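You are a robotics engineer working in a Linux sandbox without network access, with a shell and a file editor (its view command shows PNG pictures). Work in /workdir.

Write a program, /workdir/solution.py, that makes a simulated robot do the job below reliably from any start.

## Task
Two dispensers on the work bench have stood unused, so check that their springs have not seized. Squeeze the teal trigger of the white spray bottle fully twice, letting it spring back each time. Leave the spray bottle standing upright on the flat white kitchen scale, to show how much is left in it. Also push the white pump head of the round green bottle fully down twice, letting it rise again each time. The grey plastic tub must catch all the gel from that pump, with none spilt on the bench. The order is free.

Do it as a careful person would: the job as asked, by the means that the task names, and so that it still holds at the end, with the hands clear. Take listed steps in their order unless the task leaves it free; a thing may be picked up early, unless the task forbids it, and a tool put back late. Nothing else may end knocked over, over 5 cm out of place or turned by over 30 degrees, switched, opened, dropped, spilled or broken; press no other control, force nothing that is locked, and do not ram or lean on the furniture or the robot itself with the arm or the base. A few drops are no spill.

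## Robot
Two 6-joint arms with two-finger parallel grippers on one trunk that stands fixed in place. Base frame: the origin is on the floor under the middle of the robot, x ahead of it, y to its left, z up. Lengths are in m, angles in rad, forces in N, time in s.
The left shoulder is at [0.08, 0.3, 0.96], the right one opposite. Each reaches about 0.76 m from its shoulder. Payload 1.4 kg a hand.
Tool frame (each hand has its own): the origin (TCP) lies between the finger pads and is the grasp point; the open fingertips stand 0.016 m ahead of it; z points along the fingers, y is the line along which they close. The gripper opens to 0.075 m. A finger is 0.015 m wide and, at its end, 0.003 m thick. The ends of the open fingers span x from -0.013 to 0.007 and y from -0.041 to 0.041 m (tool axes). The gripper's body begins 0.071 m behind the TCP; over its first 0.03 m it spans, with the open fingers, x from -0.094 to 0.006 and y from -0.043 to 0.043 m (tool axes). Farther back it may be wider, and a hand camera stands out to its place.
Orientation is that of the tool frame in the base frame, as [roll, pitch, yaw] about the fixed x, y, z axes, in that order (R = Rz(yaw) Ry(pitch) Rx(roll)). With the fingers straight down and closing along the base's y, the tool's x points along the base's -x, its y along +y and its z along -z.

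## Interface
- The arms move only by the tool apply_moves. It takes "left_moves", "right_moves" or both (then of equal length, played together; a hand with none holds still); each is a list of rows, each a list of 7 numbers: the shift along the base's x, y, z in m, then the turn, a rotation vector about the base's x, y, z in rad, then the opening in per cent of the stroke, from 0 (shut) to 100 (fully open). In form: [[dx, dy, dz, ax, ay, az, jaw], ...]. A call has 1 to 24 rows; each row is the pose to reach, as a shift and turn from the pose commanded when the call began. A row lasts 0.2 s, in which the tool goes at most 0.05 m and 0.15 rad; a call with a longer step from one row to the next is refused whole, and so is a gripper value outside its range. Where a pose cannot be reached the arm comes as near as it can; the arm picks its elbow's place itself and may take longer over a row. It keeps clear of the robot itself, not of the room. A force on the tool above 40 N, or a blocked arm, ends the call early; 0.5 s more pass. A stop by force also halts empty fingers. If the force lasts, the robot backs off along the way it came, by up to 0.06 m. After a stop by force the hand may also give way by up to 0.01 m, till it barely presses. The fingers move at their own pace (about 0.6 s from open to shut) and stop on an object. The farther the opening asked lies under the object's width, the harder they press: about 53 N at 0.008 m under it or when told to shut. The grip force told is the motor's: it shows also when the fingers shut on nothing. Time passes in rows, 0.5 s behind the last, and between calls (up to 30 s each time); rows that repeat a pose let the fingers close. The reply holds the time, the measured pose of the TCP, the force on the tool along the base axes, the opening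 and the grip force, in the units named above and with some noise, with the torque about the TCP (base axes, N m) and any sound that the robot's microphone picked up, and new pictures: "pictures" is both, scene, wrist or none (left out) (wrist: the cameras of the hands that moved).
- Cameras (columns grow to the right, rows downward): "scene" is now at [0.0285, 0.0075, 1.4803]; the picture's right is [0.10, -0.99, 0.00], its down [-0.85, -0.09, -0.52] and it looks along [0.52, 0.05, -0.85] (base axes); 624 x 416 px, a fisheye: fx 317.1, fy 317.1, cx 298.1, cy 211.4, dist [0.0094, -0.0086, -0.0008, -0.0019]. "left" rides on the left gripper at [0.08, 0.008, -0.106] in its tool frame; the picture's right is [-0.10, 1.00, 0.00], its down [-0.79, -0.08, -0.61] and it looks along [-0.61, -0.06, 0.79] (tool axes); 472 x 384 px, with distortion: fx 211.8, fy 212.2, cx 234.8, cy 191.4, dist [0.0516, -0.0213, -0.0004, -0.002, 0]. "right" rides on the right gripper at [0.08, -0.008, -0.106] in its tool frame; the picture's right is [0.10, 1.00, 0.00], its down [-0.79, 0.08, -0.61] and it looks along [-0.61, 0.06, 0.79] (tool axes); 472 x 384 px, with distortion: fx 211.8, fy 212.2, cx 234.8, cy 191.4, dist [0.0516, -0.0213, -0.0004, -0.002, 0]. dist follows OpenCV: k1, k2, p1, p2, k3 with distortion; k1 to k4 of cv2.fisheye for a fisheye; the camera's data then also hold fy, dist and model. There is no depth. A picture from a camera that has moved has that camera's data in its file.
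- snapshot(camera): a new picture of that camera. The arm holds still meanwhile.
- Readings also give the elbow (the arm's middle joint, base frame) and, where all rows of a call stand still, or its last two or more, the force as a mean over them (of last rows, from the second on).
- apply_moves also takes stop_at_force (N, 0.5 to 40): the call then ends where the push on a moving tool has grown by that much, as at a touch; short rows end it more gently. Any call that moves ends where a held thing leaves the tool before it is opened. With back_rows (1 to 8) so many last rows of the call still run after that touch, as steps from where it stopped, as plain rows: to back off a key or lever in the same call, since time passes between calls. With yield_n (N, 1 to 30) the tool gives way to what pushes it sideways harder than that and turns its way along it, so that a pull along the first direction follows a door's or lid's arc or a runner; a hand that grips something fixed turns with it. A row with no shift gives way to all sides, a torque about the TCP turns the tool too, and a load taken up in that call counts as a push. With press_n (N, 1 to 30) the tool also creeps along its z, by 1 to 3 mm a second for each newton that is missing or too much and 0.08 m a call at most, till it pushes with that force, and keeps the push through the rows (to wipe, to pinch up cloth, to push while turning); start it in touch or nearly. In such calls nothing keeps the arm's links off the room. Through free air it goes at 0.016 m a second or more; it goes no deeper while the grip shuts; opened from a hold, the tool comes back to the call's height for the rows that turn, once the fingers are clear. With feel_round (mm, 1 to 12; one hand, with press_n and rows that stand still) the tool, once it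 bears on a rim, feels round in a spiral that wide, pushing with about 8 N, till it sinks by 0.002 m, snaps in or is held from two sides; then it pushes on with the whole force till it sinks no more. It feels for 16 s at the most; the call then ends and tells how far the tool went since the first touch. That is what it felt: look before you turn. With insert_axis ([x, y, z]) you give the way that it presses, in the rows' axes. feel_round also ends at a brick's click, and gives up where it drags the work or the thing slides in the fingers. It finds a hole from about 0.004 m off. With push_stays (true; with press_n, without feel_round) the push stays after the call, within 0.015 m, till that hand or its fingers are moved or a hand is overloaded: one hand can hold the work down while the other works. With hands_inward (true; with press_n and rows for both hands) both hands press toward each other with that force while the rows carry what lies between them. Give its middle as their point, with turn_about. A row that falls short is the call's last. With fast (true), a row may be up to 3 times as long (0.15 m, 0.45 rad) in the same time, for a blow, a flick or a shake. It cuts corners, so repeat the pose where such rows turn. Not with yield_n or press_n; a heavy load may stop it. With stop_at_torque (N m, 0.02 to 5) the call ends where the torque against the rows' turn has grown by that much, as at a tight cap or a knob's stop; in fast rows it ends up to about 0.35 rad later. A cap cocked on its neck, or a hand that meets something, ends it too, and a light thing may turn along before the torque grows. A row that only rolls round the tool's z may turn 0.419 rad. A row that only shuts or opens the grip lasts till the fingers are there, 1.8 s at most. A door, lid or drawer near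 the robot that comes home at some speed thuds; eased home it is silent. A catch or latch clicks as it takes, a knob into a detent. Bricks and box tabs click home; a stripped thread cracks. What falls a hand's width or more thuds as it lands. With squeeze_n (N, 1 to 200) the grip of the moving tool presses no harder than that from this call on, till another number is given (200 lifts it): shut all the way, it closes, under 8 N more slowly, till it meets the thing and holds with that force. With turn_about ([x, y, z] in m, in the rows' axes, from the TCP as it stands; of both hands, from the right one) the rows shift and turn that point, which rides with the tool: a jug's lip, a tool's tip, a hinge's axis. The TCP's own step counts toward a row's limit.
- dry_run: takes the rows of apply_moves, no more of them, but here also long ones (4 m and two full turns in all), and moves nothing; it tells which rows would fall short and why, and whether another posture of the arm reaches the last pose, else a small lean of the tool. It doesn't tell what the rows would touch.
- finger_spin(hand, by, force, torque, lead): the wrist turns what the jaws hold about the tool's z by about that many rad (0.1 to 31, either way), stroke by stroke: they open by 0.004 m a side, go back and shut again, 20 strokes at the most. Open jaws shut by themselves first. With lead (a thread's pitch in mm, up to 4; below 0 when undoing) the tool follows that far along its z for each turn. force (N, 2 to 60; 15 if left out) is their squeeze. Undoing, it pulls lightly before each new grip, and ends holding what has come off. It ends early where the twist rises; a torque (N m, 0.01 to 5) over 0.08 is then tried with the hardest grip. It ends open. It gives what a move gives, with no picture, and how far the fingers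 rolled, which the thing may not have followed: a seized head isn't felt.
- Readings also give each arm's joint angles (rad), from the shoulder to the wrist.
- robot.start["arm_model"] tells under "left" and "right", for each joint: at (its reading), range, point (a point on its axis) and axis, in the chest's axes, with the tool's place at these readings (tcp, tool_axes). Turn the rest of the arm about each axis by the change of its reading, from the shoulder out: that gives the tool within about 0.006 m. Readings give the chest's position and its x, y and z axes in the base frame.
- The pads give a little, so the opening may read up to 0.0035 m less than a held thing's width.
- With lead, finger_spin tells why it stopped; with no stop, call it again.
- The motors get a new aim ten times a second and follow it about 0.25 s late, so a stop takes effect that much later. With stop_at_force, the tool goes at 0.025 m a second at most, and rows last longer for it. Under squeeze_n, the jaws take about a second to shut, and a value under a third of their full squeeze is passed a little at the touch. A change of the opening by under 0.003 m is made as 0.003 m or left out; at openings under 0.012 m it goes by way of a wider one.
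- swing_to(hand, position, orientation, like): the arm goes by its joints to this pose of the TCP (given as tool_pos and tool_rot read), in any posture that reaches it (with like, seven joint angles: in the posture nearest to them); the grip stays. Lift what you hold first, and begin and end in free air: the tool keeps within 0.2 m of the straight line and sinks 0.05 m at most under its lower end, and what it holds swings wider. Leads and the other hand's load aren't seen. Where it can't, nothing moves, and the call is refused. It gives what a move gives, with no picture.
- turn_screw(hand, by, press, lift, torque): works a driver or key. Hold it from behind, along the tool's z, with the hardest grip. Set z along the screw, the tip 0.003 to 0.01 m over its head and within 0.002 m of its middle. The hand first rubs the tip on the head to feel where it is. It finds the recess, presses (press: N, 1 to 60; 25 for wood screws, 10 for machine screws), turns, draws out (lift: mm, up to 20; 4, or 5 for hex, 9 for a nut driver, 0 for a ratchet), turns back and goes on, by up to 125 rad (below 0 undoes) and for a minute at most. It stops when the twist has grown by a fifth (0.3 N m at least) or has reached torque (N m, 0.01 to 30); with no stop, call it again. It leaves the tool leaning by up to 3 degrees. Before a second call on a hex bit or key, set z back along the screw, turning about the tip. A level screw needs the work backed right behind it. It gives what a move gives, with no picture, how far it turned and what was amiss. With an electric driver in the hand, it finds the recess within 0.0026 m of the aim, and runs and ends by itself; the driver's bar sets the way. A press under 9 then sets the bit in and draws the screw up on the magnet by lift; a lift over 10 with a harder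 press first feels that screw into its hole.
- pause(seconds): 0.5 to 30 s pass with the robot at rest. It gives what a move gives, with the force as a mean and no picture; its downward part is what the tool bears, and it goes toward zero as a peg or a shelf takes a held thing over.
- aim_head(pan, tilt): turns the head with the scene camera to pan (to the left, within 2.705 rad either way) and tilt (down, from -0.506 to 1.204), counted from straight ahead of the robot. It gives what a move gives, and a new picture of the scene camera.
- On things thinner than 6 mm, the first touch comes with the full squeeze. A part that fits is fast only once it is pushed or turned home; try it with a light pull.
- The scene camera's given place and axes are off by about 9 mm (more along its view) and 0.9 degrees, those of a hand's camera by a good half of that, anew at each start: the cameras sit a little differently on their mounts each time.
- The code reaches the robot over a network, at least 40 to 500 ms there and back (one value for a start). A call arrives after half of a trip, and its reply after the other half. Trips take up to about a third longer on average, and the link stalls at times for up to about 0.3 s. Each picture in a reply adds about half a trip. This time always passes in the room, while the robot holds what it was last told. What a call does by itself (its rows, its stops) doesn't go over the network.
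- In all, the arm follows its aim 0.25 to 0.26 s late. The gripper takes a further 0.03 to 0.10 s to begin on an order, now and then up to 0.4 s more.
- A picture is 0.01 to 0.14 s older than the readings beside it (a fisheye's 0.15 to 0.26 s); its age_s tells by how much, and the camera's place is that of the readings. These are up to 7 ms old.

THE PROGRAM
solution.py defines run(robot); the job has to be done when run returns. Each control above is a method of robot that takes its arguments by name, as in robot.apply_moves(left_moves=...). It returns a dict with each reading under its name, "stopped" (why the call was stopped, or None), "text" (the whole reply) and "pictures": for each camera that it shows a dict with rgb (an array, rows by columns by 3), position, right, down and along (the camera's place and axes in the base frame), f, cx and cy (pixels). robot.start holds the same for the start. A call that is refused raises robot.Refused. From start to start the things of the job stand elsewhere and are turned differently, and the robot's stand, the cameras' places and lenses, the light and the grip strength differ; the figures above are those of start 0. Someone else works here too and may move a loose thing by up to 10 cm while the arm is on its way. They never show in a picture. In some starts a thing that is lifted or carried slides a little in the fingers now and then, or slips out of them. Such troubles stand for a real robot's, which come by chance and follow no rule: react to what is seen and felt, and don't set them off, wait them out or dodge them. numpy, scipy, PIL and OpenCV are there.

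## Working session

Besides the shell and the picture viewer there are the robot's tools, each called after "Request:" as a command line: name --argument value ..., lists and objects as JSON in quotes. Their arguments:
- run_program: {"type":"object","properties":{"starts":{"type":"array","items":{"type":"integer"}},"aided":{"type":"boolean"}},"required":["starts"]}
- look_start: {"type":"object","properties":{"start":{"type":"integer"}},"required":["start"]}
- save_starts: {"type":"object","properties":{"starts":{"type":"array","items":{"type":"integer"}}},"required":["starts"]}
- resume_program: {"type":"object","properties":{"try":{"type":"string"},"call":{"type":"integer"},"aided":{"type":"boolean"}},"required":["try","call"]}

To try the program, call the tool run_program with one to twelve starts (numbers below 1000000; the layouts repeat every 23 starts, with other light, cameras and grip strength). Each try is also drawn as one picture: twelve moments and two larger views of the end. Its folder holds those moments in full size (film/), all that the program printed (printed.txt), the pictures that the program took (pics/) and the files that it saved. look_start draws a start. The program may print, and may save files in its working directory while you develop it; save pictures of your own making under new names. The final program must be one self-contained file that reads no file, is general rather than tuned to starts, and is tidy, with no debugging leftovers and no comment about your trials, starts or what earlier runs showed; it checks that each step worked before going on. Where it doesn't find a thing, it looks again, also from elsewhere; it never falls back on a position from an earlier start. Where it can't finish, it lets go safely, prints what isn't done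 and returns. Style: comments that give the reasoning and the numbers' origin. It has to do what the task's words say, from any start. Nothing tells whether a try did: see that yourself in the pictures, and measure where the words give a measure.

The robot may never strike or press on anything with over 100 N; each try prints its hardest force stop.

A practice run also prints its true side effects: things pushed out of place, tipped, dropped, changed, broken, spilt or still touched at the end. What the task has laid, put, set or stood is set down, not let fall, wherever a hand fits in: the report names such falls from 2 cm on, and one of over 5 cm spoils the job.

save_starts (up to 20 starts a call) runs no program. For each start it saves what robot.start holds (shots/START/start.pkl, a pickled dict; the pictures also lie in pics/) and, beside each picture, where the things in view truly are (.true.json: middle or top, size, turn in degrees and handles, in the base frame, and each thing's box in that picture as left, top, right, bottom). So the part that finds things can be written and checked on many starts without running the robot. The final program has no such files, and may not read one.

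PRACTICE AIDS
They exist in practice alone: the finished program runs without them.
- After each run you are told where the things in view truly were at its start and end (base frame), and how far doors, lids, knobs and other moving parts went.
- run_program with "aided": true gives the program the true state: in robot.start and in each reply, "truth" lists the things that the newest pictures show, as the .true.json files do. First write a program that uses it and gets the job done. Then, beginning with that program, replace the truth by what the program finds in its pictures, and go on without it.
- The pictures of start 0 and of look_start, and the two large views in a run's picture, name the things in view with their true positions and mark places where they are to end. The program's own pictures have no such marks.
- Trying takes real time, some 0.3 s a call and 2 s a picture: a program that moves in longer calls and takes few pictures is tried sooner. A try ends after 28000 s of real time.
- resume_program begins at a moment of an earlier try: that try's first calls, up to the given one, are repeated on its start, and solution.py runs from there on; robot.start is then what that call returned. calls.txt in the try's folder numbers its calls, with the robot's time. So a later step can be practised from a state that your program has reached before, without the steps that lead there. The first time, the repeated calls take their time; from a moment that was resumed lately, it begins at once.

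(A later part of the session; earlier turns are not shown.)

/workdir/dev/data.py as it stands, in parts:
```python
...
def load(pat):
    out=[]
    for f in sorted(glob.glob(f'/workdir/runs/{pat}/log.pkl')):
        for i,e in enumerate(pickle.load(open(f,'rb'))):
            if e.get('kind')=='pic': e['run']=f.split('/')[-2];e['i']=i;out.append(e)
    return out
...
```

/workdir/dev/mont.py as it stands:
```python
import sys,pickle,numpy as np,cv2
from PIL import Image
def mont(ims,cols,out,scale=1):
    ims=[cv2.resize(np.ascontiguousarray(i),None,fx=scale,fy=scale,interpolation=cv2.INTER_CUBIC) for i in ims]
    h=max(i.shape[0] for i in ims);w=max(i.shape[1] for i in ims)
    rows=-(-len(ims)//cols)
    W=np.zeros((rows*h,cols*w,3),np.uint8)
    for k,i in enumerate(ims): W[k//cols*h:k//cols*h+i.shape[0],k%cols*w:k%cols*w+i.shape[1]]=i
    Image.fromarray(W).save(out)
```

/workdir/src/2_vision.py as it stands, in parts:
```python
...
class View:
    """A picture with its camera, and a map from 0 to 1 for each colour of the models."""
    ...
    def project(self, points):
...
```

Request:
run_program --starts '[63,86,85,59,60,61,62]' --aided true

```text
start 63: the program ran to its end; ended at 192 s after 122 calls; force stops 0; side effects: none; picture: runs/032_start63/film.png
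truly, at the start (base frame, m): spray bottle trigger middle [0.385, 0.101, 1.085], turned to -0.0 degrees (shut 0.0, open 20.0); spray bottle middle [0.418, 0.118, 0.995], turned 28.0 degrees; kitchen scale pan top [0.498, 0.31, 0.878], turned -90.0 degrees; stain gel pump middle [0.542, -0.1, 1.038], slid to -0.0 (shut 0.0, open 0.013); kitchen scale tare button middle [0.394, 0.255, 0.879], slid to -0.0 (shut 0.0, open 0.002); drip tub middle [0.52, -0.15, 0.91], turned 90.0 degrees; kitchen scale middle [0.48, 0.31, 0.869], turned -90.0 degrees; stain gel pump bottle middle [0.52, -0.1, 0.934], turned 90.0 degrees; docket pad middle [0.67, -0.37, 0.864], turned -90.0 degrees; sponge middle [0.65, 0.37, 0.876]; rubber stamp middle [0.67, -0.51, 0.899], turned -90.0 degrees; knitted wool mat middle [0.828, -0.178, 0.863], its own corners [[0.919, -0.275, 0.863], [0.911, -0.078, 0.863], [0.742, -0.083, 0.863], [0.75, -0.28, 0.863]], 100% lying open; bobble remover middle [0.79, -0.02, 0.914], turned -90.0 degrees; soap end middle [0.71, 0.11, 0.863], turned 110.0 degrees
truly, at the end (base frame, m): spray bottle trigger middle [0.473, 0.287, 1.103], turned to -0.0 degrees (shut 0.0, open 20.0); spray bottle middle [0.499, 0.313, 1.013], turned 44.0 degrees; stain gel pump middle [0.542, -0.1, 1.038], slid to -0.0 (shut 0.0, open 0.013); kitchen scale middle [0.48, 0.31, 0.869], turned -90.0 degrees; drip tub middle [0.52, -0.15, 0.91], turned 90.0 degrees; stain gel pump bottle middle [0.52, -0.1, 0.934], turned 90.0 degrees; sponge middle [0.65, 0.37, 0.876]; docket pad middle [0.67, -0.37, 0.864], turned -90.0 degrees; rubber stamp middle [0.67, -0.51, 0.899], turned -90.0 degrees; soap end middle [0.68, 0.18, 0.867], turned 60.0 degrees
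truly, parts that move: spray bottle trigger turns from 0 (shut) to 20 (open) degrees: -0 at the start, -0 to 20 on the way, -0 at the end; stain gel pump slides from 0 (shut) to 13 (open) mm: -0 at the start, -0 to 13 on the way, -0 at the end; kitchen scale tare button slides from 0 (shut) to 2 (open) mm: -0 at the start, -0 to -0 on the way, -0 at the end; bobble remover switch turns from 0 (shut) to 50 (open) degrees: -0 at the start, -0 to -0 on the way, -0 at the end
done

start 86: the program ran to its end; ended at 375 s after 239 calls; force stops 0; side effects: spray tipped; picture: runs/032_start86/film.png
truly, at the start (base frame, m): spray bottle trigger middle [0.385, 0.101, 1.085], turned to -0.0 degrees (shut 0.0, open 20.0); spray bottle middle [0.418, 0.118, 0.995], turned 28.0 degrees; kitchen scale pan top [0.498, 0.31, 0.878], turned -90.0 degrees; stain gel pump middle [0.542, -0.1, 1.038], slid to -0.0 (shut 0.0, open 0.013); kitchen scale tare button middle [0.394, 0.255, 0.879], slid to -0.0 (shut 0.0, open 0.002); drip tub middle [0.52, -0.15, 0.91], turned 90.0 degrees; kitchen scale middle [0.48, 0.31, 0.869], turned -90.0 degrees; stain gel pump bottle middle [0.52, -0.1, 0.934], turned 90.0 degrees; sponge middle [0.65, 0.37, 0.876]; rubber stamp middle [0.67, -0.51, 0.899], turned -90.0 degrees; knitted wool mat middle [0.828, -0.178, 0.863], its own corners [[0.919, -0.275, 0.863], [0.911, -0.078, 0.863], [0.742, -0.083, 0.863], [0.75, -0.28, 0.863]], 100% lying open; bobble remover middle [0.79, -0.02, 0.914], turned -90.0 degrees; soap end middle [0.71, 0.11, 0.863], turned 110.0 degrees; button blank dish middle [0.81, -0.39, 0.867], turned -90.0 degrees
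truly, at the end (base frame, m): spray bottle trigger middle [0.53, 0.743, 0.889], turned to -0.0 degrees (shut 0.0, open 20.0); spray bottle middle [0.515, 0.647, 0.888], turned -167.0 degrees; kitchen scale pan top [0.498, 0.312, 0.878], turned -90.0 degrees; stain gel pump middle [0.542, -0.1, 1.038], slid to -0.0 (shut 0.0, open 0.013); kitchen scale middle [0.48, 0.312, 0.869], turned -90.0 degrees; face cloth middle [0.482, 0.73, 0.863], its own corners [[0.572, 0.623, 0.863], [0.59, 0.819, 0.863], [0.396, 0.836, 0.863], [0.374, 0.641, 0.864]], 100% lying open; sponge middle [0.65, 0.37, 0.876]; rubber stamp middle [0.67, -0.51, 0.899], turned -90.0 degrees; docket pad middle [0.67, -0.37, 0.864], turned -90.0 degrees; drip tub middle [0.52, -0.15, 0.91], turned 90.0 degrees
truly, parts that move: spray bottle trigger turns from 0 (shut) to 20 (open) degrees: -0 at the start, -0 to -0 on the way, -0 at the end; stain gel pump slides from 0 (shut) to 13 (open) mm: -0 at the start, -0 to 13 on the way, -0 at the end; kitchen scale tare button slides from 0 (shut) to 2 (open) mm: -0 at the start, -0 to -0 on the way, -0 at the end; bobble remover switch turns from 0 (shut) to 50 (open) degrees: -0 at the start, -0 to -0 on the way, -0 at the end
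setback: cannot find the spray bottle
setback: cannot find the spray bottle
setback: cannot find the spray bottle
setback: cannot find the spray bottle
setback: cannot find the spray bottle
setback: cannot find the spray bottle
setback: cannot find the spray bottle
setback: cannot find the spray bottle
setback: cannot find the spray bottle
setback: cannot find the spray bottle
setback: cannot find the spray bottle
not done: the trigger was squeezed 0 of 2 times; the spray bottle was not seen on the scale

start 85: the program ran to its end; ended at 196 s after 138 calls; force stops 0; side effects: none; picture: runs/032_start85/film.png
truly, at the start (base frame, m): spray bottle trigger middle [0.518, 0.175, 1.085], turned to -0.0 degrees (shut 0.0, open 20.0); spray bottle middle [0.534, 0.142, 0.995], turned -64.0 degrees; kitchen scale pan top [0.498, 0.31, 0.878], turned -90.0 degrees; stain gel pump middle [0.542, -0.1, 1.038], slid to -0.0 (shut 0.0, open 0.013); kitchen scale tare button middle [0.394, 0.255, 0.879], slid to -0.0 (shut 0.0, open 0.002); drip tub middle [0.52, -0.15, 0.91], turned 90.0 degrees; kitchen scale middle [0.48, 0.31, 0.869], turned -90.0 degrees; stain gel pump bottle middle [0.52, -0.1, 0.934], turned 90.0 degrees; docket pad middle [0.67, -0.37, 0.864], turned -90.0 degrees; sponge middle [0.65, 0.37, 0.876]; knitted wool mat middle [0.828, -0.178, 0.863], its own corners [[0.919, -0.275, 0.863], [0.911, -0.078, 0.863], [0.742, -0.083, 0.863], [0.75, -0.28, 0.863]], 100% lying open; soap end middle [0.71, 0.11, 0.863], turned 110.0 degrees; bobble remover middle [0.79, -0.02, 0.914], turned -90.0 degrees
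truly, at the end (base frame, m): spray bottle trigger middle [0.463, 0.341, 1.103], turned to -0.0 degrees (shut 0.0, open 20.0); spray bottle middle [0.49, 0.316, 1.013], turned -44.0 degrees; kitchen scale pan top [0.498, 0.31, 0.878], turned -90.0 degrees; stain gel pump middle [0.542, -0.1, 1.038], slid to -0.0 (shut 0.0, open 0.013); kitchen scale middle [0.48, 0.31, 0.869], turned -90.0 degrees; drip tub middle [0.52, -0.15, 0.91], turned 90.0 degrees; stain gel pump bottle middle [0.52, -0.1, 0.934], turned 90.0 degrees; sponge middle [0.65, 0.37, 0.876]; docket pad middle [0.67, -0.37, 0.864], turned -90.0 degrees; rubber stamp middle [0.67, -0.51, 0.899], turned -90.0 degrees; soap end middle [0.68, 0.18, 0.867], turned 60.0 degrees
truly, parts that move: spray bottle trigger turns from 0 (shut) to 20 (open) degrees: -0 at the start, -0 to 20 on the way, -0 at the end; stain gel pump slides from 0 (shut) to 13 (open) mm: -0 at the start, -0 to 13 on the way, -0 at the end; kitchen scale tare button slides from 0 (shut) to 2 (open) mm: -0 at the start, -0 to -0 on the way, -0 at the end; bobble remover switch turns from 0 (shut) to 50 (open) degrees: -0 at the start, -0 to -0 on the way, -0 at the end
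done

start 59: the program ran to its end; ended at 218 s after 127 calls; force stops 0; side effects: none; picture: runs/032_start59/film.png
truly, at the start (base frame, m): spray bottle trigger middle [0.446, 0.012, 1.085], turned to -0.0 degrees (shut 0.0, open 20.0); spray bottle middle [0.448, 0.049, 0.995], turned 88.0 degrees; kitchen scale pan top [0.498, 0.26, 0.878], turned -90.0 degrees; stain gel pump middle [0.542, -0.15, 1.038], slid to -0.0 (shut 0.0, open 0.013); drip tub middle [0.52, -0.2, 0.91], turned 90.0 degrees; kitchen scale middle [0.48, 0.26, 0.869], turned -90.0 degrees; stain gel pump bottle middle [0.52, -0.15, 0.934], turned 90.0 degrees; sponge middle [0.65, 0.32, 0.876]; rubber stamp middle [0.67, -0.56, 0.899], turned -90.0 degrees; soap end middle [0.68, 0.13, 0.867], turned 60.0 degrees; face cloth middle [0.48, 0.679, 0.863], its own corners [[0.571, 0.572, 0.863], [0.588, 0.768, 0.863], [0.392, 0.783, 0.863], [0.372, 0.59, 0.864]], 100% lying open; knitted wool mat middle [0.828, -0.228, 0.863], its own corners [[0.919, -0.325, 0.863], [0.911, -0.128, 0.863], [0.742, -0.133, 0.863], [0.75, -0.33, 0.863]], 100% lying open; button blank dish middle [0.81, -0.44, 0.867], turned -90.0 degrees
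truly, at the end (base frame, m): spray bottle trigger middle [0.503, 0.226, 1.103], turned to -0.0 degrees (shut 0.0, open 20.0); spray bottle middle [0.493, 0.261, 1.013], turned 106.0 degrees; stain gel pump middle [0.542, -0.15, 1.038], slid to -0.0 (shut 0.0, open 0.013); kitchen scale middle [0.48, 0.26, 0.869], turned -90.0 degrees; stain gel pump bottle middle [0.52, -0.15, 0.934], turned 90.0 degrees; drip tub middle [0.52, -0.2, 0.91], turned 90.0 degrees; sponge middle [0.65, 0.32, 0.876]; docket pad middle [0.67, -0.42, 0.864], turned -90.0 degrees
truly, parts that move: spray bottle trigger turns from 0 (shut) to 20 (open) degrees: -0 at the start, -0 to 20 on the way, -0 at the end; stain gel pump slides from 0 (shut) to 13 (open) mm: -0 at the start, -0 to 13 on the way, -0 at the end; kitchen scale tare button slides from 0 (shut) to 2 (open) mm: -0 at the start, -0 to -0 on the way, -0 at the end; bobble remover switch turns from 0 (shut) to 50 (open) degrees: -0 at the start, -0 to -0 on the way, -0 at the end
done

start 60: the program ran to its end; ended at 183 s after 129 calls; force stops 0; side effects: none; picture: runs/032_start60/film.png
truly, at the start (base frame, m): spray bottle trigger middle [0.505, 0.064, 1.085], turned to -0.0 degrees (shut 0.0, open 20.0); spray bottle middle [0.498, 0.1, 0.995], turned 101.0 degrees; kitchen scale pan top [0.498, 0.26, 0.878], turned -90.0 degrees; stain gel pump middle [0.542, -0.15, 1.038], slid to -0.0 (shut 0.0, open 0.013); drip tub middle [0.52, -0.2, 0.91], turned 90.0 degrees; kitchen scale middle [0.48, 0.26, 0.869], turned -90.0 degrees; stain gel pump bottle middle [0.52, -0.15, 0.934], turned 90.0 degrees; sponge middle [0.65, 0.32, 0.876]; rubber stamp middle [0.67, -0.56, 0.899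], turned -90.0 degrees; face cloth middle [0.48, 0.679, 0.863], its own corners [[0.571, 0.572, 0.863], [0.588, 0.768, 0.863], [0.392, 0.783, 0.863], [0.372, 0.59, 0.864]], 100% lying open; button blank middle [0.795, -0.436, 0.868], turned 90.0 degrees; button blank middle [0.79, -0.47, 0.868], turned 90.0 degrees; knitted wool mat middle [0.828, -0.228, 0.863], its own corners [[0.919, -0.325, 0.863], [0.911, -0.128, 0.863], [0.742, -0.133, 0.863], [0.75, -0.33, 0.863]], 100% lying open; button blank dish middle [0.81, -0.44, 0.867], turned -90.0 degrees
truly, at the end (base frame, m): spray bottle trigger middle [0.51, 0.226, 1.103], turned to -0.0 degrees (shut 0.0, open 20.0); spray bottle middle [0.494, 0.259, 1.013], turned 115.0 degrees; kitchen scale pan top [0.498, 0.26, 0.878], turned -90.0 degrees; stain gel pump middle [0.542, -0.15, 1.038], slid to -0.0 (shut 0.0, open 0.013); kitchen scale middle [0.48, 0.26, 0.869], turned -90.0 degrees; stain gel pump bottle middle [0.52, -0.15, 0.934], turned 90.0 degrees; drip tub middle [0.52, -0.2, 0.91], turned 90.0 degrees; sponge middle [0.65, 0.32, 0.876]; docket pad middle [0.67, -0.42, 0.864], turned -90.0 degrees
truly, parts that move: spray bottle trigger turns from 0 (shut) to 20 (open) degrees: -0 at the start, -0 to 20 on the way, -0 at the end; stain gel pump slides from 0 (shut) to 13 (open) mm: -0 at the start, -0 to 13 on the way, -0 at the end; kitchen scale tare button slides from 0 (shut) to 2 (open) mm: -0 at the start, -0 to -0 on the way, -0 at the end; bobble remover switch turns from 0 (shut) to 50 (open) degrees: -0 at the start, -0 to -0 on the way, -0 at the end
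done

start 61: the program ran to its end; ended at 177 s after 122 calls; force stops 0; side effects: none; picture: runs/032_start61/film.png
truly, at the start (base frame, m): spray bottle trigger middle [0.407, 0.157, 1.085], turned to -0.0 degrees (shut 0.0, open 20.0); spray bottle middle [0.444, 0.156, 0.995], turned -2.0 degrees; stain gel pump middle [0.592, -0.1, 1.038], slid to -0.0 (shut 0.0, open 0.013); kitchen scale tare button middle [0.444, 0.255, 0.879], slid to -0.0 (shut 0.0, open 0.002); kitchen scale middle [0.53, 0.31, 0.869], turned -90.0 degrees; drip tub middle [0.57, -0.15, 0.91], turned 90.0 degrees; sponge middle [0.7, 0.37, 0.876]; stain gel pump bottle middle [0.57, -0.1, 0.934], turned 90.0 degrees; soap end middle [0.73, 0.18, 0.867], turned 60.0 degrees; enamel bowl middle [0.82, 0.28, 0.888], turned 90.0 degrees; docket pad middle [0.72, -0.37, 0.864], turned -90.0 degrees; dosing cup middle [0.82, 0.45, 0.898], turned -90.0 degrees
truly, at the end (base frame, m): spray bottle trigger middle [0.522, 0.343, 1.103], turned to -0.0 degrees (shut 0.0, open 20.0); spray bottle middle [0.546, 0.316, 1.013], turned -48.0 degrees; kitchen scale pan top [0.548, 0.31, 0.878], turned -90.0 degrees; stain gel pump middle [0.592, -0.1, 1.038], slid to -0.0 (shut 0.0, open 0.013); kitchen scale middle [0.53, 0.31, 0.869], turned -90.0 degrees; drip tub middle [0.57, -0.15, 0.91], turned 90.0 degrees; stain gel pump bottle middle [0.57, -0.1, 0.934], turned 90.0 degrees; sponge middle [0.7, 0.37, 0.876]
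truly, parts that move: spray bottle trigger turns from 0 (shut) to 20 (open) degrees: -0 at the start, -0 to 20 on the way, -0 at the end; stain gel pump slides from 0 (shut) to 13 (open) mm: -0 at the start, -0 to 13 on the way, -0 at the end; kitchen scale tare button slides from 0 (shut) to 2 (open) mm: -0 at the start, -0 to -0 on the way, -0 at the end; bobble remover switch turns from 0 (shut) to 50 (open) degrees: -0 at the start, -0 to -0 on the way, -0 at the end
done

start 62: the program ran to its end; ended at 161 s after 119 calls; force stops 0; side effects: none; picture: runs/032_start62/film.png
truly, at the start (base frame, m): spray bottle trigger middle [0.518, 0.175, 1.085], turned to -0.0 degrees (shut 0.0, open 20.0); spray bottle middle [0.534, 0.142, 0.995], turned -64.0 degrees; kitchen scale pan top [0.498, 0.31, 0.878], turned -90.0 degrees; stain gel pump middle [0.542, -0.1, 1.038], slid to -0.0 (shut 0.0, open 0.013); kitchen scale tare button middle [0.394, 0.255, 0.879], slid to -0.0 (shut 0.0, open 0.002); drip tub middle [0.52, -0.15, 0.91], turned 90.0 degrees; kitchen scale middle [0.48, 0.31, 0.869], turned -90.0 degrees; stain gel pump bottle middle [0.52, -0.1, 0.934], turned 90.0 degrees; docket pad middle [0.67, -0.37, 0.864], turned -90.0 degrees; sponge middle [0.65, 0.37, 0.876]; knitted wool mat middle [0.828, -0.178, 0.863], its own corners [[0.919, -0.275, 0.863], [0.911, -0.078, 0.863], [0.742, -0.083, 0.863], [0.75, -0.28, 0.863]], 100% lying open; bobble remover middle [0.79, -0.02, 0.914], turned -90.0 degrees; soap end middle [0.71, 0.11, 0.863], turned 110.0 degrees
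truly, at the end (base frame, m): spray bottle trigger middle [0.465, 0.34, 1.103], turned to -0.0 degrees (shut 0.0, open 20.0); spray bottle middle [0.491, 0.314, 1.013], turned -46.0 degrees; kitchen scale pan top [0.498, 0.31, 0.878], turned -90.0 degrees; stain gel pump middle [0.542, -0.1, 1.038], slid to -0.0 (shut 0.0, open 0.013); kitchen scale middle [0.48, 0.31, 0.869], turned -90.0 degrees; drip tub middle [0.52, -0.15, 0.91], turned 90.0 degrees; stain gel pump bottle middle [0.52, -0.1, 0.934], turned 90.0 degrees; sponge middle [0.65, 0.37, 0.876]; docket pad middle [0.67, -0.37, 0.864], turned -90.0 degrees; rubber stamp middle [0.67, -0.51, 0.899], turned -90.0 degrees; soap end middle [0.68, 0.18, 0.867], turned 60.0 degrees
truly, parts that move: spray bottle trigger turns from 0 (shut) to 20 (open) degrees: -0 at the start, -0 to 20 on the way, -0 at the end; stain gel pump slides from 0 (shut) to 13 (open) mm: -0 at the start, -0 to 13 on the way, -0 at the end; kitchen scale tare button slides from 0 (shut) to 2 (open) mm: -0 at the start, -0 to -0 on the way, -0 at the end; bobble remover switch turns from 0 (shut) to 50 (open) degrees: -0 at the start, -0 to -0 on the way, -0 at the end
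done
```

```bash
cd /workdir && python sum.py 032; sed -n '/== pump/,$p' runs/032_start86/trace.txt | cut -c1-200 | head -80; ls runs/032_start86 runs/032_start86/film
```

```text
032_start59 calls 127 low {'pump': 0.82, 'spray': 0.56} | done
  pump 0.83/0.88@108 0.93/1.00@122 0.98/1.00@126 0.98/1.00@130 | 0.82/0.88@107 0.92/1.00@122 0.92/1.00@126 0.98/1.00@129 0.99/1.00@134 |
   [ -67 -211 0 ] in(13,-79) gap30.2 L8.0 s3.1 L8.3 s0.3 L8.2 s-1.0 L8.3 s-0.7 L8.3 s-0.4 L8.5 s-0.2 DOWN[ 5 2 14 ] T0.0 [-3 0 -0 ] in(90,27) gap52.4 click gap52.4 click [-3 5 -0 ]
032_start60 calls 129 low {'pump': 0.88, 'spray': 0.63} | done
  pump 0.95/1.00@109 0.98/1.00@127 0.97/1.00@131 | 0.95/1.00@108 0.95/1.00@127 |
   [ -24 -162 0 ] in(9,-71) gap30.8 L9.0 s3.6 L8.6 s-0.9 L8.2 s-2.3 L9.0 s-0.6 L8.9 s0.2 DOWN[ 7 2 17 ] T0.0 [ 0 -1 0 ] in(90,29) gap52.4 click gap52.2 click [-2 3 0 ]
032_start61 calls 122 low {'pump': 0.79, 'spray': 0.64} | done
  pump 0.82/0.87@115 0.96/1.00@130 0.93/1.00@134 | 0.82/0.86@114 0.95/0.99@129 0.98/1.00@134 0.94/1.00@137 |
   [-123 -159 0 ] in(180,-1) gap30.5 
   !! scale MISSING
 L8.2 s3.7 L7.1 s0.3 L7.4 s1.3 L7.4 s-0.1 L7.4 s-0.5 DOWN[ 7 3 15 ] T0.0 [3 2 0 ] in(-90,41) gap50.2 click gap50.9 click [-1 4 0 ]
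032_start62 calls 119 low {'pump': 0.85, 'spray': 0.59} | done
  pump 1.00/1.00@108 0.94/1.00@119 | 0.96/1.00@109 0.99/1.00@119 0.97/1.00@123 |
   [ 14 -177 0 ] in(180,-63) gap31.3 L8.8 s3.5 L8.2 s1.3 L8.2 s0.8 L8.4 s-0.5 L8.2 s1.8 DOWN[ 3 3 17 ] T0.0 [-2 1 0 ] in(-90,40) gap50.0 click gap52.4 click [-4 3 0 ]
032_start63 calls 122 low {'pump': 0.85, 'spray': 0.66} | done
  pump 0.97/1.00@112 0.96/1.00@128 | 0.96/1.00@113 0.95/1.00@128 |
   [ -97 -197 -0 ] in(90,-62) gap30.5 
   !! scale MISSING
 L8.8 s2.9 L8.4 s-1.5 L8.3 s3.6 L8.3 s-1.8 L8.2 s0.2 L8.3 s0.7 DOWN[ 0 4 15 ] T0.100 [ 3 6 -0 ] in(90,-44) gap50.4 click gap52.4 click [-1 2 -0 ]
032_start85 calls 138 low {'pump': 0.88, 'spray': 0.64} | done
  pump 0.89/0.95@108 0.98/1.00@118 0.97/1.00@122 | 0.87/0.93@108 0.93/0.99@118 0.92/1.00@123 0.93/1.00@126 0.92/1.00@130 0.92/1.00@134 0.91/1.00@138 |
   [ 14 -176 0 ] in(180,-63) gap29.7 L9.0 s3.0 L8.6 s-1.0 L8.2 s-1.2 L8.2 s-0.1 L8.1 s-0.9 DOWN[ 4 5 17 ] T0.0 [ 0 3 -0 ] in(-90,42) gap50.4 click gap51.5 click [-5 6 -0 ]
032_start86 calls scale low {'pump': 0.85, 'spray': 0.71} | not done: the trigger was squeezed 0 of 2 times; the spray bottle was not seen on the scale
  pump 0.96/0.98@111 0.95/1.00@128 | 0.96/0.99@110 0.94/1.00@127 |
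   [ -97 -195 -0 ] in(90,-62) gap30.5 
   !! scale MISSING
 L7.9 s1.5 L8.2 
   !! spray MISSING
 s0.0 L3.1 
   !! spray MISSING
 s0.0 L1.1 
   !! spray MISSING
 s0.0 L1.0 
   !! spray MISSING
 s0.0 L1.0 
   !! spray MISSING
 s0.0 DOWN[ 6 3 28 ] T0.0 
   !! 101 138.8 SOUND thud
 
   !! spray MISSING
 
   !! spray MISSING
 
   !! spray MISSING
 
   !! spray MISSING
 
   !! spray MISSING
 
   !! spray MISSING
 
   !! spray MISSING
 
   !! spray MISSING
 
   !! spray MISSING
 
   !! spray MISSING
 
   !! spray MISSING
 
   !! spray MISSING
 
   !! spray MISSING
 
   !! spray MISSING
 
   !! spray MISSING
 
   !! spray MISSING
 
   !! spray MISSING
 
   !! spray MISSING
 
   !! spray MISSING
 
   !! spray MISSING
 
   !! spray MISSING
 
   !! spray MISSING
 
   !! spray MISSING
 
   !! spray MISSING
 
   !! spray MISSING
 
   !! spray MISSING
 
   !! spray MISSING
 
   !! spray MISSING
 
   !! spray MISSING
 
   !! spray MISSING
 
   !! spray MISSING
 
   !! spray MISSING
 
   !! spray MISSING
 
   !! spray MISSING
 
   !! spray MISSING
 
   !! spray MISSING
 
   !! spray MISSING
 
   !! spray MISSING
 
   !! spray MISSING
 
   !! spray MISSING
 
   !! spray MISSING
 
   !! spray MISSING
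 
   !! spray MISSING
 
   !! spray MISSING
 
   !! spray MISSING
 
   !! spray MISSING
 
   !! spray MISSING
 
   !! spray MISSING
 
   !! spray MISSING
 
   !! spray MISSING
 
   !! spray MISSING
 
   !! spray MISSING
 
   !! spray MISSING
 
   !! spray MISSING
 
   !! spray MISSING

 45  57.1 == pump returned
 51  66.2 scene [-0.94 -1.  ] 
            spray true [0.418 0.118 1.075] yaw -152 tilt 0 | off [10  6 -5  8 12  1] trav 0.00/-0.00 
            scale true [0.48  0.31  0.878] yaw 0 tilt 0 | off [11  8 -9 15 -1 11] trav 0.00/0.00
 51  66.2    foot on pan [ -83. -191.  -15.] lean [ 12. -10.]
 51  66.2    ranged h 18 true [0.418 0.118 1.075] yaw -152 tilt 0 | off [-3  1 10  8 12  1] trav 0.00/-0.00 on pan [ -97. -195.   -0.] 0.0
 54  74.2   sight spray [0.87 0.87] true [0.418 0.118 1.075] yaw -152 tilt 0 | off [ -7   3  11 -76 -35   0] trav 0.00/-0.00 tcp [  -7.  -116.4  208.1] gap 50.0  
 57  78.4   sight spray [0.78 0.79] true [0.418 0.118 1.075] yaw -152 tilt 0 | off [-13   3   7 -68 -27   1] trav 0.00/-0.00 tcp [ -6.1 -70.8 199.3] gap 50.0  
 59  79.9   sight spray [0.73 0.76] true [0.418 0.118 1.075] yaw -152 tilt 0 | off [ -13    5    7 -108  -24    0] trav 0.00/-0.00 tcp [  4.2 -72.7 196.2] gap 50.0  
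 61  82.3   sight spray [0.81 0.78] true [0.418 0.118 1.075] yaw -152 tilt 0 | off [-14   6   4 -61 -21   8] trav 0.00/-0.00 tcp [ -2.2 -37.4 192.2] gap 50.0  
 64  84.7   sight spray [0.8  0.79] true [0.418 0.118 1.075] yaw -152 tilt 0 | off [-13   7   4 -46 -22   9] trav 0.00/-0.00 tcp [ -0.8 -38.6 189.1] gap 50.0  
 66  86.5   sight spray [0.72 0.7 ] true [0.418 0.118 1.075] yaw -152 tilt 0 | off [-13   8   1 -59 -25   9] trav 0.00/-0.00 tcp [  1.4   2.1 192.3] gap 50.0  
 69  88.8   sight spray [0.71 0.67] true [0.418 0.118 1.075] yaw -152 tilt 0 | off [-12  10   1 -72 -22   7] trav 0.00/-0.00 tcp [  0.9   2.5 190.7] gap 50.0  
 69  88.8    closed in: angle 90 heading -62 joints [-0.08 -0.12  2.49 -0.85 -1.05 -0.06]
 70  92.2    jaw 0 gap 30.5 
 71  93.3    carried [] {} load 0.0 lag [-0.     0.002 -0.014  0.002 -0.005 -0.005] q [-0.04 -0.04  2.43 -0.89 -1.21 -0.08] z 1.050 gap 30.5
 72  93.3 scene [ 0.85  0.   -0.  ] 
            spray true [0.418 0.119 1.075] yaw -159 tilt 0 | off [13  6 -7 11 14  4] trav 0.00/-0.00 
            scale MISSING
 72  93.3    ranged h 0 true [0.418 0.119 1.075] yaw -159 tilt 0 | off [13  6 -8 11 14  4] trav 0.00/-0.00 on pan [ -81. -189.  -18.] 0.0
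 74  96.9    carried [[0.    0.    0.033]] {} load 7.9 lag [ 0.003 -0.031 -0.047 -0.11   0.001 -0.007] q [-0.04 -0.1   2.36 -0.79 -1.21 -0.14] z 1.083 gap 30.5
 75  96.9 scene [0.82 1.  ] 
            spray true [0.416 0.118 1.105] yaw -159 tilt 2 | off [12  6 -5 12 -9 17] trav 0.00/-0.00 
            scale true [0.48  0.31  0.878] yaw 0 tilt 0 | off [11  8 -9 15 -3 12] trav 0.00/0.00
 75  96.9    foot on pan [ -88. -195.   14.] lean [-7.  5.]
 75  96.9    sunk 1.5
 75  96.9    ranged h 29 true [0.416 0.118 1.105] yaw -159 tilt 2 | off [15  7 -9 12 -9 17] trav 0.00/-0.00 on pan [ -84. -194.   11.] 0.0
 77 100.1    carried [[0.02  0.046 0.003]] {} load 8.2 lag [ 0.002 -0.048 -0.028 -0.121  0.017  0.008] q [ 0.09 -0.1   2.34 -0.76 -1.21 -0.12] z 1.087 gap 34.3
 78 100.1 scene [ 0.38 -0.36  0.83 -0.82] 
            spray MISSING 
            scale true [0.48  0.311 0.878] yaw 0 tilt 0 | off [ 11   9 -10  19  -4   9] trav 0.00/0.00
 78 100.1    sunk 0.0
 78 100.1    ranged h 33 true [0.444 0.176 1.083] yaw -161 tilt 9 | off [  9  -4  16 178  -3  12] trav 0.00/-0.00 on pan [ -62. -148.   15.] 0.0
 81 106.1    carried [[ 0.019  0.046 -0.   ]] {} load 3.1 lag [ 0.004  0.002 -0.011 -0.046  0.015  0.066] q [ 0.2  -0.09  2.32 -0.79 -1.2  -0.15] z 1.096 gap 34.3
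 82 106.1 scene [ 0.44 -0.44  0.78 -0.69] 
            spray MISSING 
            scale true [0.48  0.312 0.878] yaw 0 tilt 0 | off [ 12   8 -11  11   0  16] trav 0.00/0.00
 82 106.1    sunk 0.0
 82 106.1    ranged h 45 true [0.463 0.22  1.095] yaw -154 tilt 9 | off [  7  -4  15 179  -4   9] trav 0.00/-0.00 on pan [ -43. -105.   27.] None
 85 112.1    carried [[ 0.021  0.046 -0.012]] {} load 1.1 lag [ 0.003  0.003 -0.005  0.007 -0.004  0.018] q [ 0.31 -0.03  2.28 -0.86 -1.19 -0.12] z 1.097 gap 34.0
 86 112.1 scene [ 0.45 -0.45  0.93] 
            spray MISSING 
            scale true [0.48  0.312 0.878] yaw 0 tilt 0 | off [ 12   8 -11  13   4  14] trav 0.00/0.00
 86 112.1    sunk 0.0
 86 112.1    ranged h 46 true [0.49  0.271 1.098] yaw -148 tilt 11 | off [  3  -8  12 180   0  16] trav 0.00/-0.00 on pan [-21. -57.  28.] 0.018
 89 117.7    carried [[ 0.02   0.046 -0.012]] {} load 1.0 lag [ 0.004  0.001  0.004 -0.01  -0.01   0.004] q [ 0.4   0.07  2.21 -0.93 -1.19 -0.09] z 1.097 gap 33.5
 90 117.7 scene [ 0.41 -0.46  0.9 ] 
            spray MISSING 
            scale true [0.48  0.312 0.878] yaw 0 tilt 0 | off [ 13   9 -12  12   7  12] trav 0.00/0.00
 90 117.7    sunk 0.0
 90 117.7    ranged h 46 true [0.513 0.32  1.098] yaw -142 tilt 12 | off [  5  -8  11 165   4  14] trav 0.00/-0.00 on pan [ 4. -8. 28.] 0.018
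 93 123.0    carried [[ 0.002  0.011 -0.012]] {} load 1.0 lag [ 0.007  0.007  0.007 -0.021  0.014  0.065] q [ 0.42  0.09  2.22 -1.   -1.19 -0.11] z 1.096 gap 33.3
 94 123.0 scene [ 0.39 -0.42  0.91] 
            spray MISSING 
            scale true [0.48  0.312 0.878] yaw 0 tilt 0 | off [ 13   9 -12  13   9  12] trav 0.00/0.00
 94 123.0    sunk 0.0
 94 123.0    ranged h 46 true [0.515 0.329 1.098] yaw -141 tilt 12 | off [  5  -6  10 163   7  12] trav 0.00/-0.00 on pan [ 6.  3. 28.] 0.018
 96 127.4    set down: drop 0.028 z 1.095
 97 128.3    carried [] {'turned': np.float64(0.0)} load 0.0 lag [ 0.003 -0.001 -0.    -0.007 -0.004 -0.004] q [ 0.42  0.12  2.25 -1.17 -1.18 -0.14] z 1.095 gap 32.5
 98 129.2 == weigh returned
 99 131.4    jaw 66 gap 49.5 
101 138.8 SOUND thud
105 141.8 scene [ 0.07 -0.    1.  ] 
            spray MISSING 
            scale true [0.48  0.312 0.878] yaw 0 tilt 0 | off [ 13   9 -12  14   8  12] trav 0.00/0.00
111 152.3 scene [ 0.08 -0.    1.  ] 
            spray MISSING 
            scale true [0.48  0.312 0.878] yaw 0 tilt 0 | off [ 13   9 -12  12   9  11] trav 0.00/0.00
113 156.6 scene [-0.32  1.  ] 
            spray MISSING 
            scale true [0.48  0.312 0.878] yaw 0 tilt 0 | off [ 10  15 -14  10   8  10] trav 0.00/0.00
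115 160.1 scene [-0.54  0.99] 
            spray MISSING 
            scale true [0.48  0.312 0.878] yaw 0 tilt 0 | off [ 14   4 -11   6  15  -6] trav 0.00/0.00
117 163.5 scene [-0.35  1.  ] 
            spray MISSING 
            scale true [0.48  0.312 0.878] yaw 0 tilt 0 | off [ 10   9 -16   0  11   0] trav 0.00/0.00
119 166.8 scene [-0.28  1.  ] 
            spray MISSING 
            scale true [0.48  0.312 0.878] yaw 0 tilt 0 | off [ 13   9 -12   5  11  -4] trav 0.00/0.00
runs/032_start86:
calls.txt
film
film.png
log.pkl
pics
printed.txt
solution.py
trace.txt

runs/032_start86/film:
00_0s.png
01_200s.png
02_249s.png
03_288s.png
04_306s.png
05_324s.png
06_334s.png
07_345s.png
08_351s.png
09_365s.png
10_372s.png
11_375s.png
```

View /workdir/runs/032_start86/film.png

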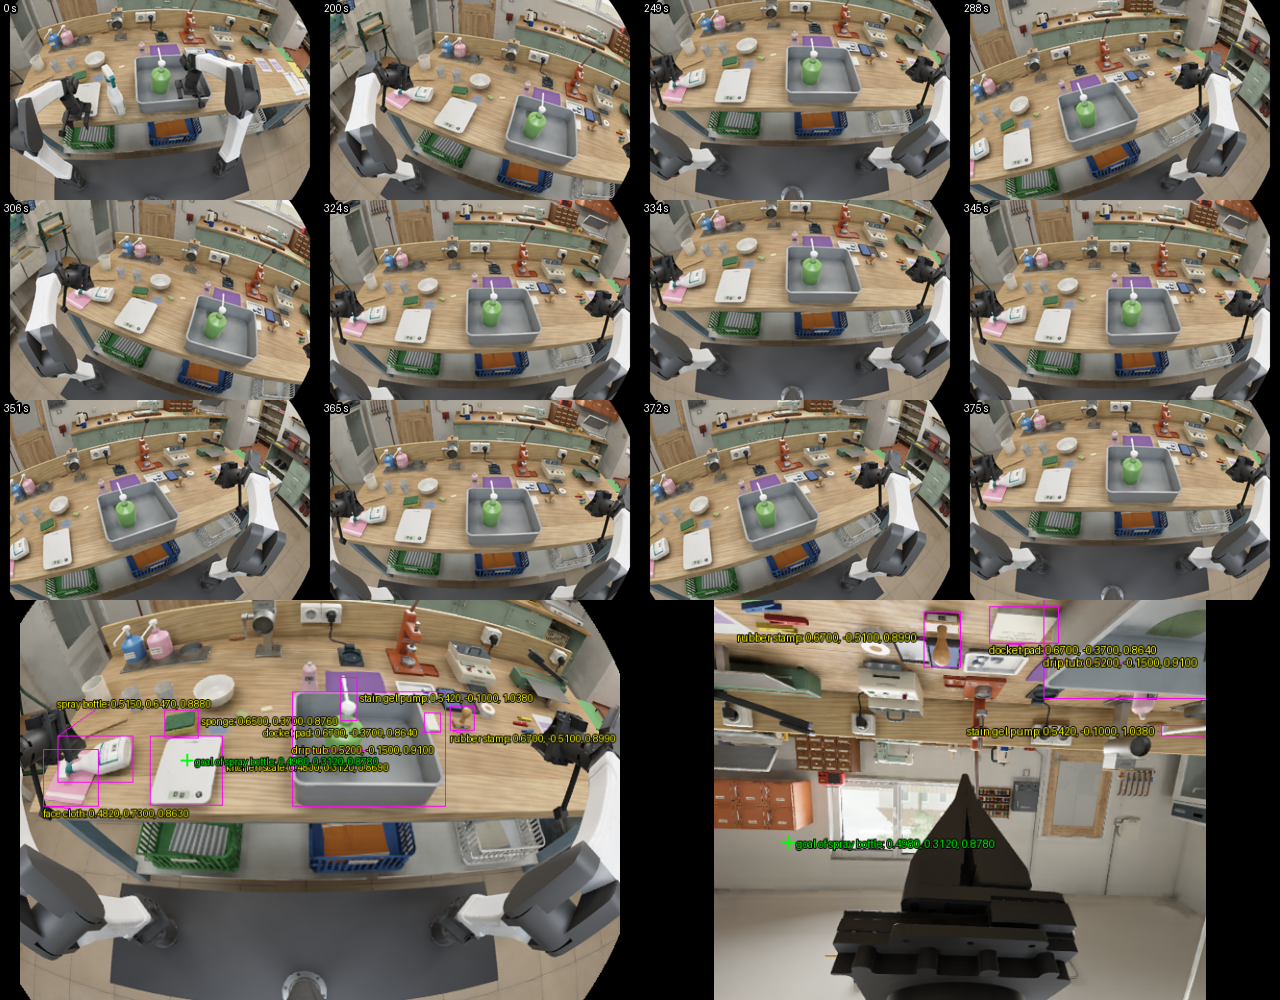

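```bash
cd /workdir/dev && cat > t_crop.py <<'E'
import sys,pickle
from lib import *
r=sys.argv[1];L=pickle.load(open(f'/workdir/runs/{r}/log.pkl','rb'));ims=[]
for n in map(int,sys.argv[2:]):
    e=next(e for e in L if e['kind']=='pic' and e['n']==n);v=View(e['pic'])
    T={t['name']:t for t in (e['truth']['things'] if isinstance(e['truth'],dict) else e['truth'])}
    print(n,{k:w for k,w in T['spray bottle'].items()})
    c=v.project(np.array(T['spray bottle']['centre'])+[0,0,.03]).round().astype(int)
    im=cv2.getRectSubPix(e['pic']['rgb'],(150,170),tuple(map(float,c)))
    ims.append(cv2.resize(im,None,fx=2.6,fy=2.6,interpolation=cv2.INTER_CUBIC))
cv2.imwrite('/workdir/m.png',np.hstack(ims)[:,:,::-1])
E
python t_crop.py 032_start86 75 78 82 94
cd ..; for d in runs/02[2-9]* runs/03*; do [ -f $d/trace.txt ] && grep -q "slides in\|spray MISSING" $d/trace.txt && { echo "== $d"; grep -B12 -A9 -m1 "slides in" $d/trace.txt | grep -v "scale true\|foot on\|ranged" | cut -c1-165; }; done | head -150
```

```text
75 {'name': 'spray bottle', 'centre': [0.416, 0.118, 1.025], 'size': [0.111, 0.058, 0.27], 'yaw': 21.0, 'tilt': 2, 'foot_top_z': [0.888, 1.162]}
78 {'name': 'spray bottle', 'centre': [0.444, 0.176, 1.003], 'size': [0.111, 0.058, 0.27], 'yaw': 19.0, 'tilt': 9, 'foot_top_z': [0.86, 1.145]}
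82 {'name': 'spray bottle', 'centre': [0.463, 0.22, 1.015], 'size': [0.111, 0.058, 0.27], 'yaw': 26.0, 'tilt': 9, 'foot_top_z': [0.873, 1.158]}
94 {'name': 'spray bottle', 'centre': [0.515, 0.329, 1.018], 'size': [0.111, 0.058, 0.27], 'yaw': 39.0, 'tilt': 12, 'foot_top_z': [0.874, 1.163]}
== runs/025_start50
 68  74.4    sunk 4.6
 71  77.8    carried [0.02  0.046 0.007] load 5.1 lag [ 0.008 -0.027 -0.013 -0.046  0.012  0.002] q [-0.09  0.4   1.65 -0.44 -1.2   0.11] z 1.097 gap 32.2
 72  77.8 scene [0.89 0.96] 
            spray true [0.558 0.078 1.077] yaw -70 tilt 4 | off [ -8   5  20 -30 -57 -41] trav 0.00/-0.00 
 72  77.8    sunk 43.6
 74  80.4    set down: drop 0.004 z 1.095
 75  83.0    jaw 100 gap 75.1 
 75  83.0 SETBACK in weigh the spray bottle slides in the fingers []
 79  89.3 scene [0.89 1.  ] 
            spray true [0.561 0.07  1.075] yaw -70 tilt 0 | off [  6   2  10   0 -10 -12] trav 0.00/-0.00 
 81  92.8   sight spray [0.87 0.87] true [0.561 0.07  1.075] yaw -70 tilt 0 | off [ -4   3  -1 -34  13 -43] trav 0.00/-0.00 tcp [-117.1    7.   228.7] gap 75.1  
 83  95.6   sight spray [0.85 0.85] true [0.561 0.07  1.075] yaw -70 tilt 0 | off [ -6   2   0 -13  17 -42] trav 0.00/-0.00 tcp [-74.    5.4 195. ] gap 75.1  
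 85  97.4   sight spray [0.79 0.79] true [0.561 0.07  1.075] yaw -70 tilt 0 | off [ -7   2   1 -15  16 -38] trav 0.00/-0.00 tcp [-37.7   0.8 189.4] gap 75.1  
 87  98.8   sight spray [0.58 0.61] true [0.561 0.07  1.075] yaw -70 tilt 0 | off [ -6   1  -1 -18  25 -32] trav 0.00/-0.00 tcp [  0.6  -0.5 192. ] gap 75.1  
== runs/025_start51
== runs/026_start70
            spray true [0.522 0.034 1.075] yaw -80 tilt 1 | off [-7 10  1  4  3 11] trav 0.00/-0.00 
            scale MISSING
 67 100.3    carried [0.    0.    0.034] load 1.0 lag [0.002 0.034 0.032 0.041 0.037 0.085] q [-0.23  0.38  1.66 -0.61 -1.22 -0.09] z 1.121 gap 24.5
 68 100.3 scene [ 0.25 -0.96  1.  ] 
            spray true [0.514 0.035 1.075] yaw -83 tilt 0 | off [-6 10 -1 -9  1  1] trav 0.00/-0.00 
 68 100.3    sunk 71.1
 70 105.4    set down: drop 0.000 z 1.122
 71 107.4    jaw 100 gap 74.9 
 71 107.4 SETBACK in weigh the spray bottle slides in the fingers []
 76 116.5 scene [0.92 1.  ] 
            spray true [0.514 0.035 1.075] yaw -83 tilt 0 | off [-3 10 -4  3 -1  8] trav 0.00/-0.00 
 79 122.6   sight spray [0.86 0.85] true [0.514 0.035 1.075] yaw -83 tilt 0 | off [ -7   9   2 -14  -7  12] trav 0.00/-0.00 tcp [-121.8   -9.4  218.1] gap 74.9  
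 82 127.2   sight spray [0.76 0.74] true [0.514 0.035 1.075] yaw -83 tilt 0 | off [-11   8   2 -20  -5  10] trav 0.00/-0.00 tcp [-75.9  -4.1 195.3] gap 74.9  
 85 130.6   sight spray [0.8  0.66] true [0.514 0.035 1.075] yaw -83 tilt 0 | off [-10   7   2 -17   0  11] trav 0.00/-0.00 tcp [-40.8  -6.4 192.6] gap 74.9  
 87 132.2   sight spray [0.79 0.78] true [0.514 0.035 1.075] yaw -83 tilt 0 | off [-11   6   2 -14   3  10] trav 0.00/-0.00 tcp [-40.1  -4.5 192.9] gap 74.9  
== runs/028_start57
== runs/030_start17
            spray true [0.419 0.119 1.075] yaw -158 tilt 0 | off [-4  0  5  9 -1  8] trav 0.00/-0.00 
            scale MISSING
 83 103.7    carried [0.    0.    0.034] load 8.9 lag [-0.    -0.048 -0.043 -0.118  0.002 -0.003] q [-0.04 -0.11  2.34 -0.68 -1.21 -0.04] z 1.080 gap 32.7
 84 103.7 scene [ 0.74 -0.73  0.97] 
            spray true [0.42  0.12  1.077] yaw -165 tilt 3 | off [-15  -6  18  14  44 -21] trav 0.00/-0.00 
 84 103.7    sunk 26.3
 86 109.0    set down: drop 0.000 z 1.076
 87 111.7    jaw 66 gap 49.8 
 87 111.7 SETBACK in weigh the spray bottle slides in the fingers []
 91 119.2 scene [0.93 1.  ] 
            spray true [0.421 0.126 1.075] yaw -165 tilt 0 | off [-5  0  6 -9 -3  0] trav 0.00/-0.00 
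 94 125.0   sight spray [0.88 0.87] true [0.421 0.126 1.075] yaw -165 tilt 0 | off [ -3   3  10  36 -33  -9] trav 0.00/-0.00 tcp [  13.2 -118.   219.9] gap 49.8  
 96 129.5   sight spray [0.76 0.76] true [0.421 0.126 1.075] yaw -165 tilt 0 | off [-12   4   7  34 -31  -6] trav 0.00/-0.00 tcp [  2.  -69.6 198.3] gap 49.8  
 99 131.8   sight spray [0.7  0.74] true [0.421 0.126 1.075] yaw -165 tilt 0 | off [-11   6   6  44 -33  -7] trav 0.00/-0.00 tcp [  9.3 -71.2 195.9] gap 49.8  
102 134.9   sight spray [0.7  0.79] true [0.421 0.126 1.075] yaw -165 tilt 0 | off [-12   6   3 -27  -4   5] trav 0.00/-0.00 tcp [  6.7 -38.2 190.1] gap 49.8  
== runs/031_start39
            spray true [0.537 0.143 1.075] yaw 111 tilt 0 | off [-10   9  14   8  14   1] trav 0.00/-0.00 
 65  88.3    carried [[-0.     0.     0.035]] {} load 1.0 lag [0.001 0.051 0.023 0.004 0.028 0.082] q [-0.01  0.3   1.8  -0.66 -1.21  0.  ] z 1.113 gap 24.0
 66  88.3 scene [ 0.16 -0.65  1.  ] 
            spray true [0.536 0.147 1.076] yaw 109 tilt 4 | off [-1 10  2  4 10  2] trav 0.00/-0.00 
 66  88.3    sunk 65.8
 68  93.1    set down: drop 0.000 z 1.115
 68  93.1 SETBACK in weigh the spray bottle slides in the fingers []
 69  95.4    jaw 100 gap 75.0 
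 74 104.3 scene [0.96 1.  ] 
            spray true [0.545 0.149 1.075] yaw 109 tilt 0 | off [-13   8  17  25  17  -9] trav 0.00/-0.00 
 77 109.8   sight spray [0.84 0.85] true [0.545 0.149 1.075] yaw 109 tilt 0 | off [  1  -2  -5 -13  19 -43] trav 0.00/-0.00 tcp [133.9  23.6 244. ] gap 75.0  
 80 114.3   sight spray [0.76 0.77] true [0.545 0.149 1.075] yaw 109 tilt 0 | off [  3  -1  -3   2  19 -46] trav 0.00/-0.00 tcp [ 74.7   5.5 196.8] gap 75.0  
 82 116.5   sight spray [0.83 0.83] true [0.545 0.149 1.075] yaw 109 tilt 0 | off [  2  -2  -4  14  20 -44] trav 0.00/-0.00 tcp [ 40.6   1.1 191.1] gap 75.0  
== runs/031_start63
 72 107.7 scene [ 0.86  0.   -0.  ] 
            spray true [0.418 0.118 1.075] yaw -157 tilt 0 | off [-2  5  2 -4 13  6] trav 0.00/-0.00 
            scale MISSING
 75 113.1    carried [[0.    0.    0.035]] {} load 8.1 lag [ 0.001 -0.046 -0.035 -0.097  0.001  0.001] q [-0.04 -0.13  2.34 -0.7  -1.2  -0.07] z 1.086 gap 31.6
 76 113.1 scene [0.85 1.  ] 
            spray true [0.415 0.118 1.098] yaw -156 tilt 2 | off [-5  3  9 -5  8 25] trav 0.00/-0.00 
 76 113.1    sunk 12.1
 78 117.2    set down: drop 0.021 z 1.062
 78 117.2 SETBACK in weigh the spray bottle slides in the fingers []
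 79 119.9    jaw 66 gap 50.1 
 84 128.9 scene [0.94 1.  ] 
            spray true [0.404 0.118 1.075] yaw -156 tilt 0 | off [ 1  5 -2 -3 10 12] trav 0.00/-0.00 
 87 135.6   sight spray [0.82 0.83] true [0.404 0.118 1.075] yaw -156 tilt 0 | off [ -4   3  12 -80 -27   6] trav 0.00/-0.00 tcp [   6.6 -121.1  211.8] gap 50.1  
 90 140.8   sight spray [0.72 0.72] true [0.404 0.118 1.075] yaw -156 tilt 0 | off [-14   2   8 -57 -24  10] trav 0.00/-0.00 tcp [-11.3 -72.1 202.1] gap 50.1  
 92 142.7   sight spray [0.73 0.73] true [0.404 0.118 1.075] yaw -156 tilt 0 | off [-14   3   9 -97 -20  12] trav 0.00/-0.00 tcp [  4.7 -72.6 196.4] gap 50.1  
== runs/032_start86
```

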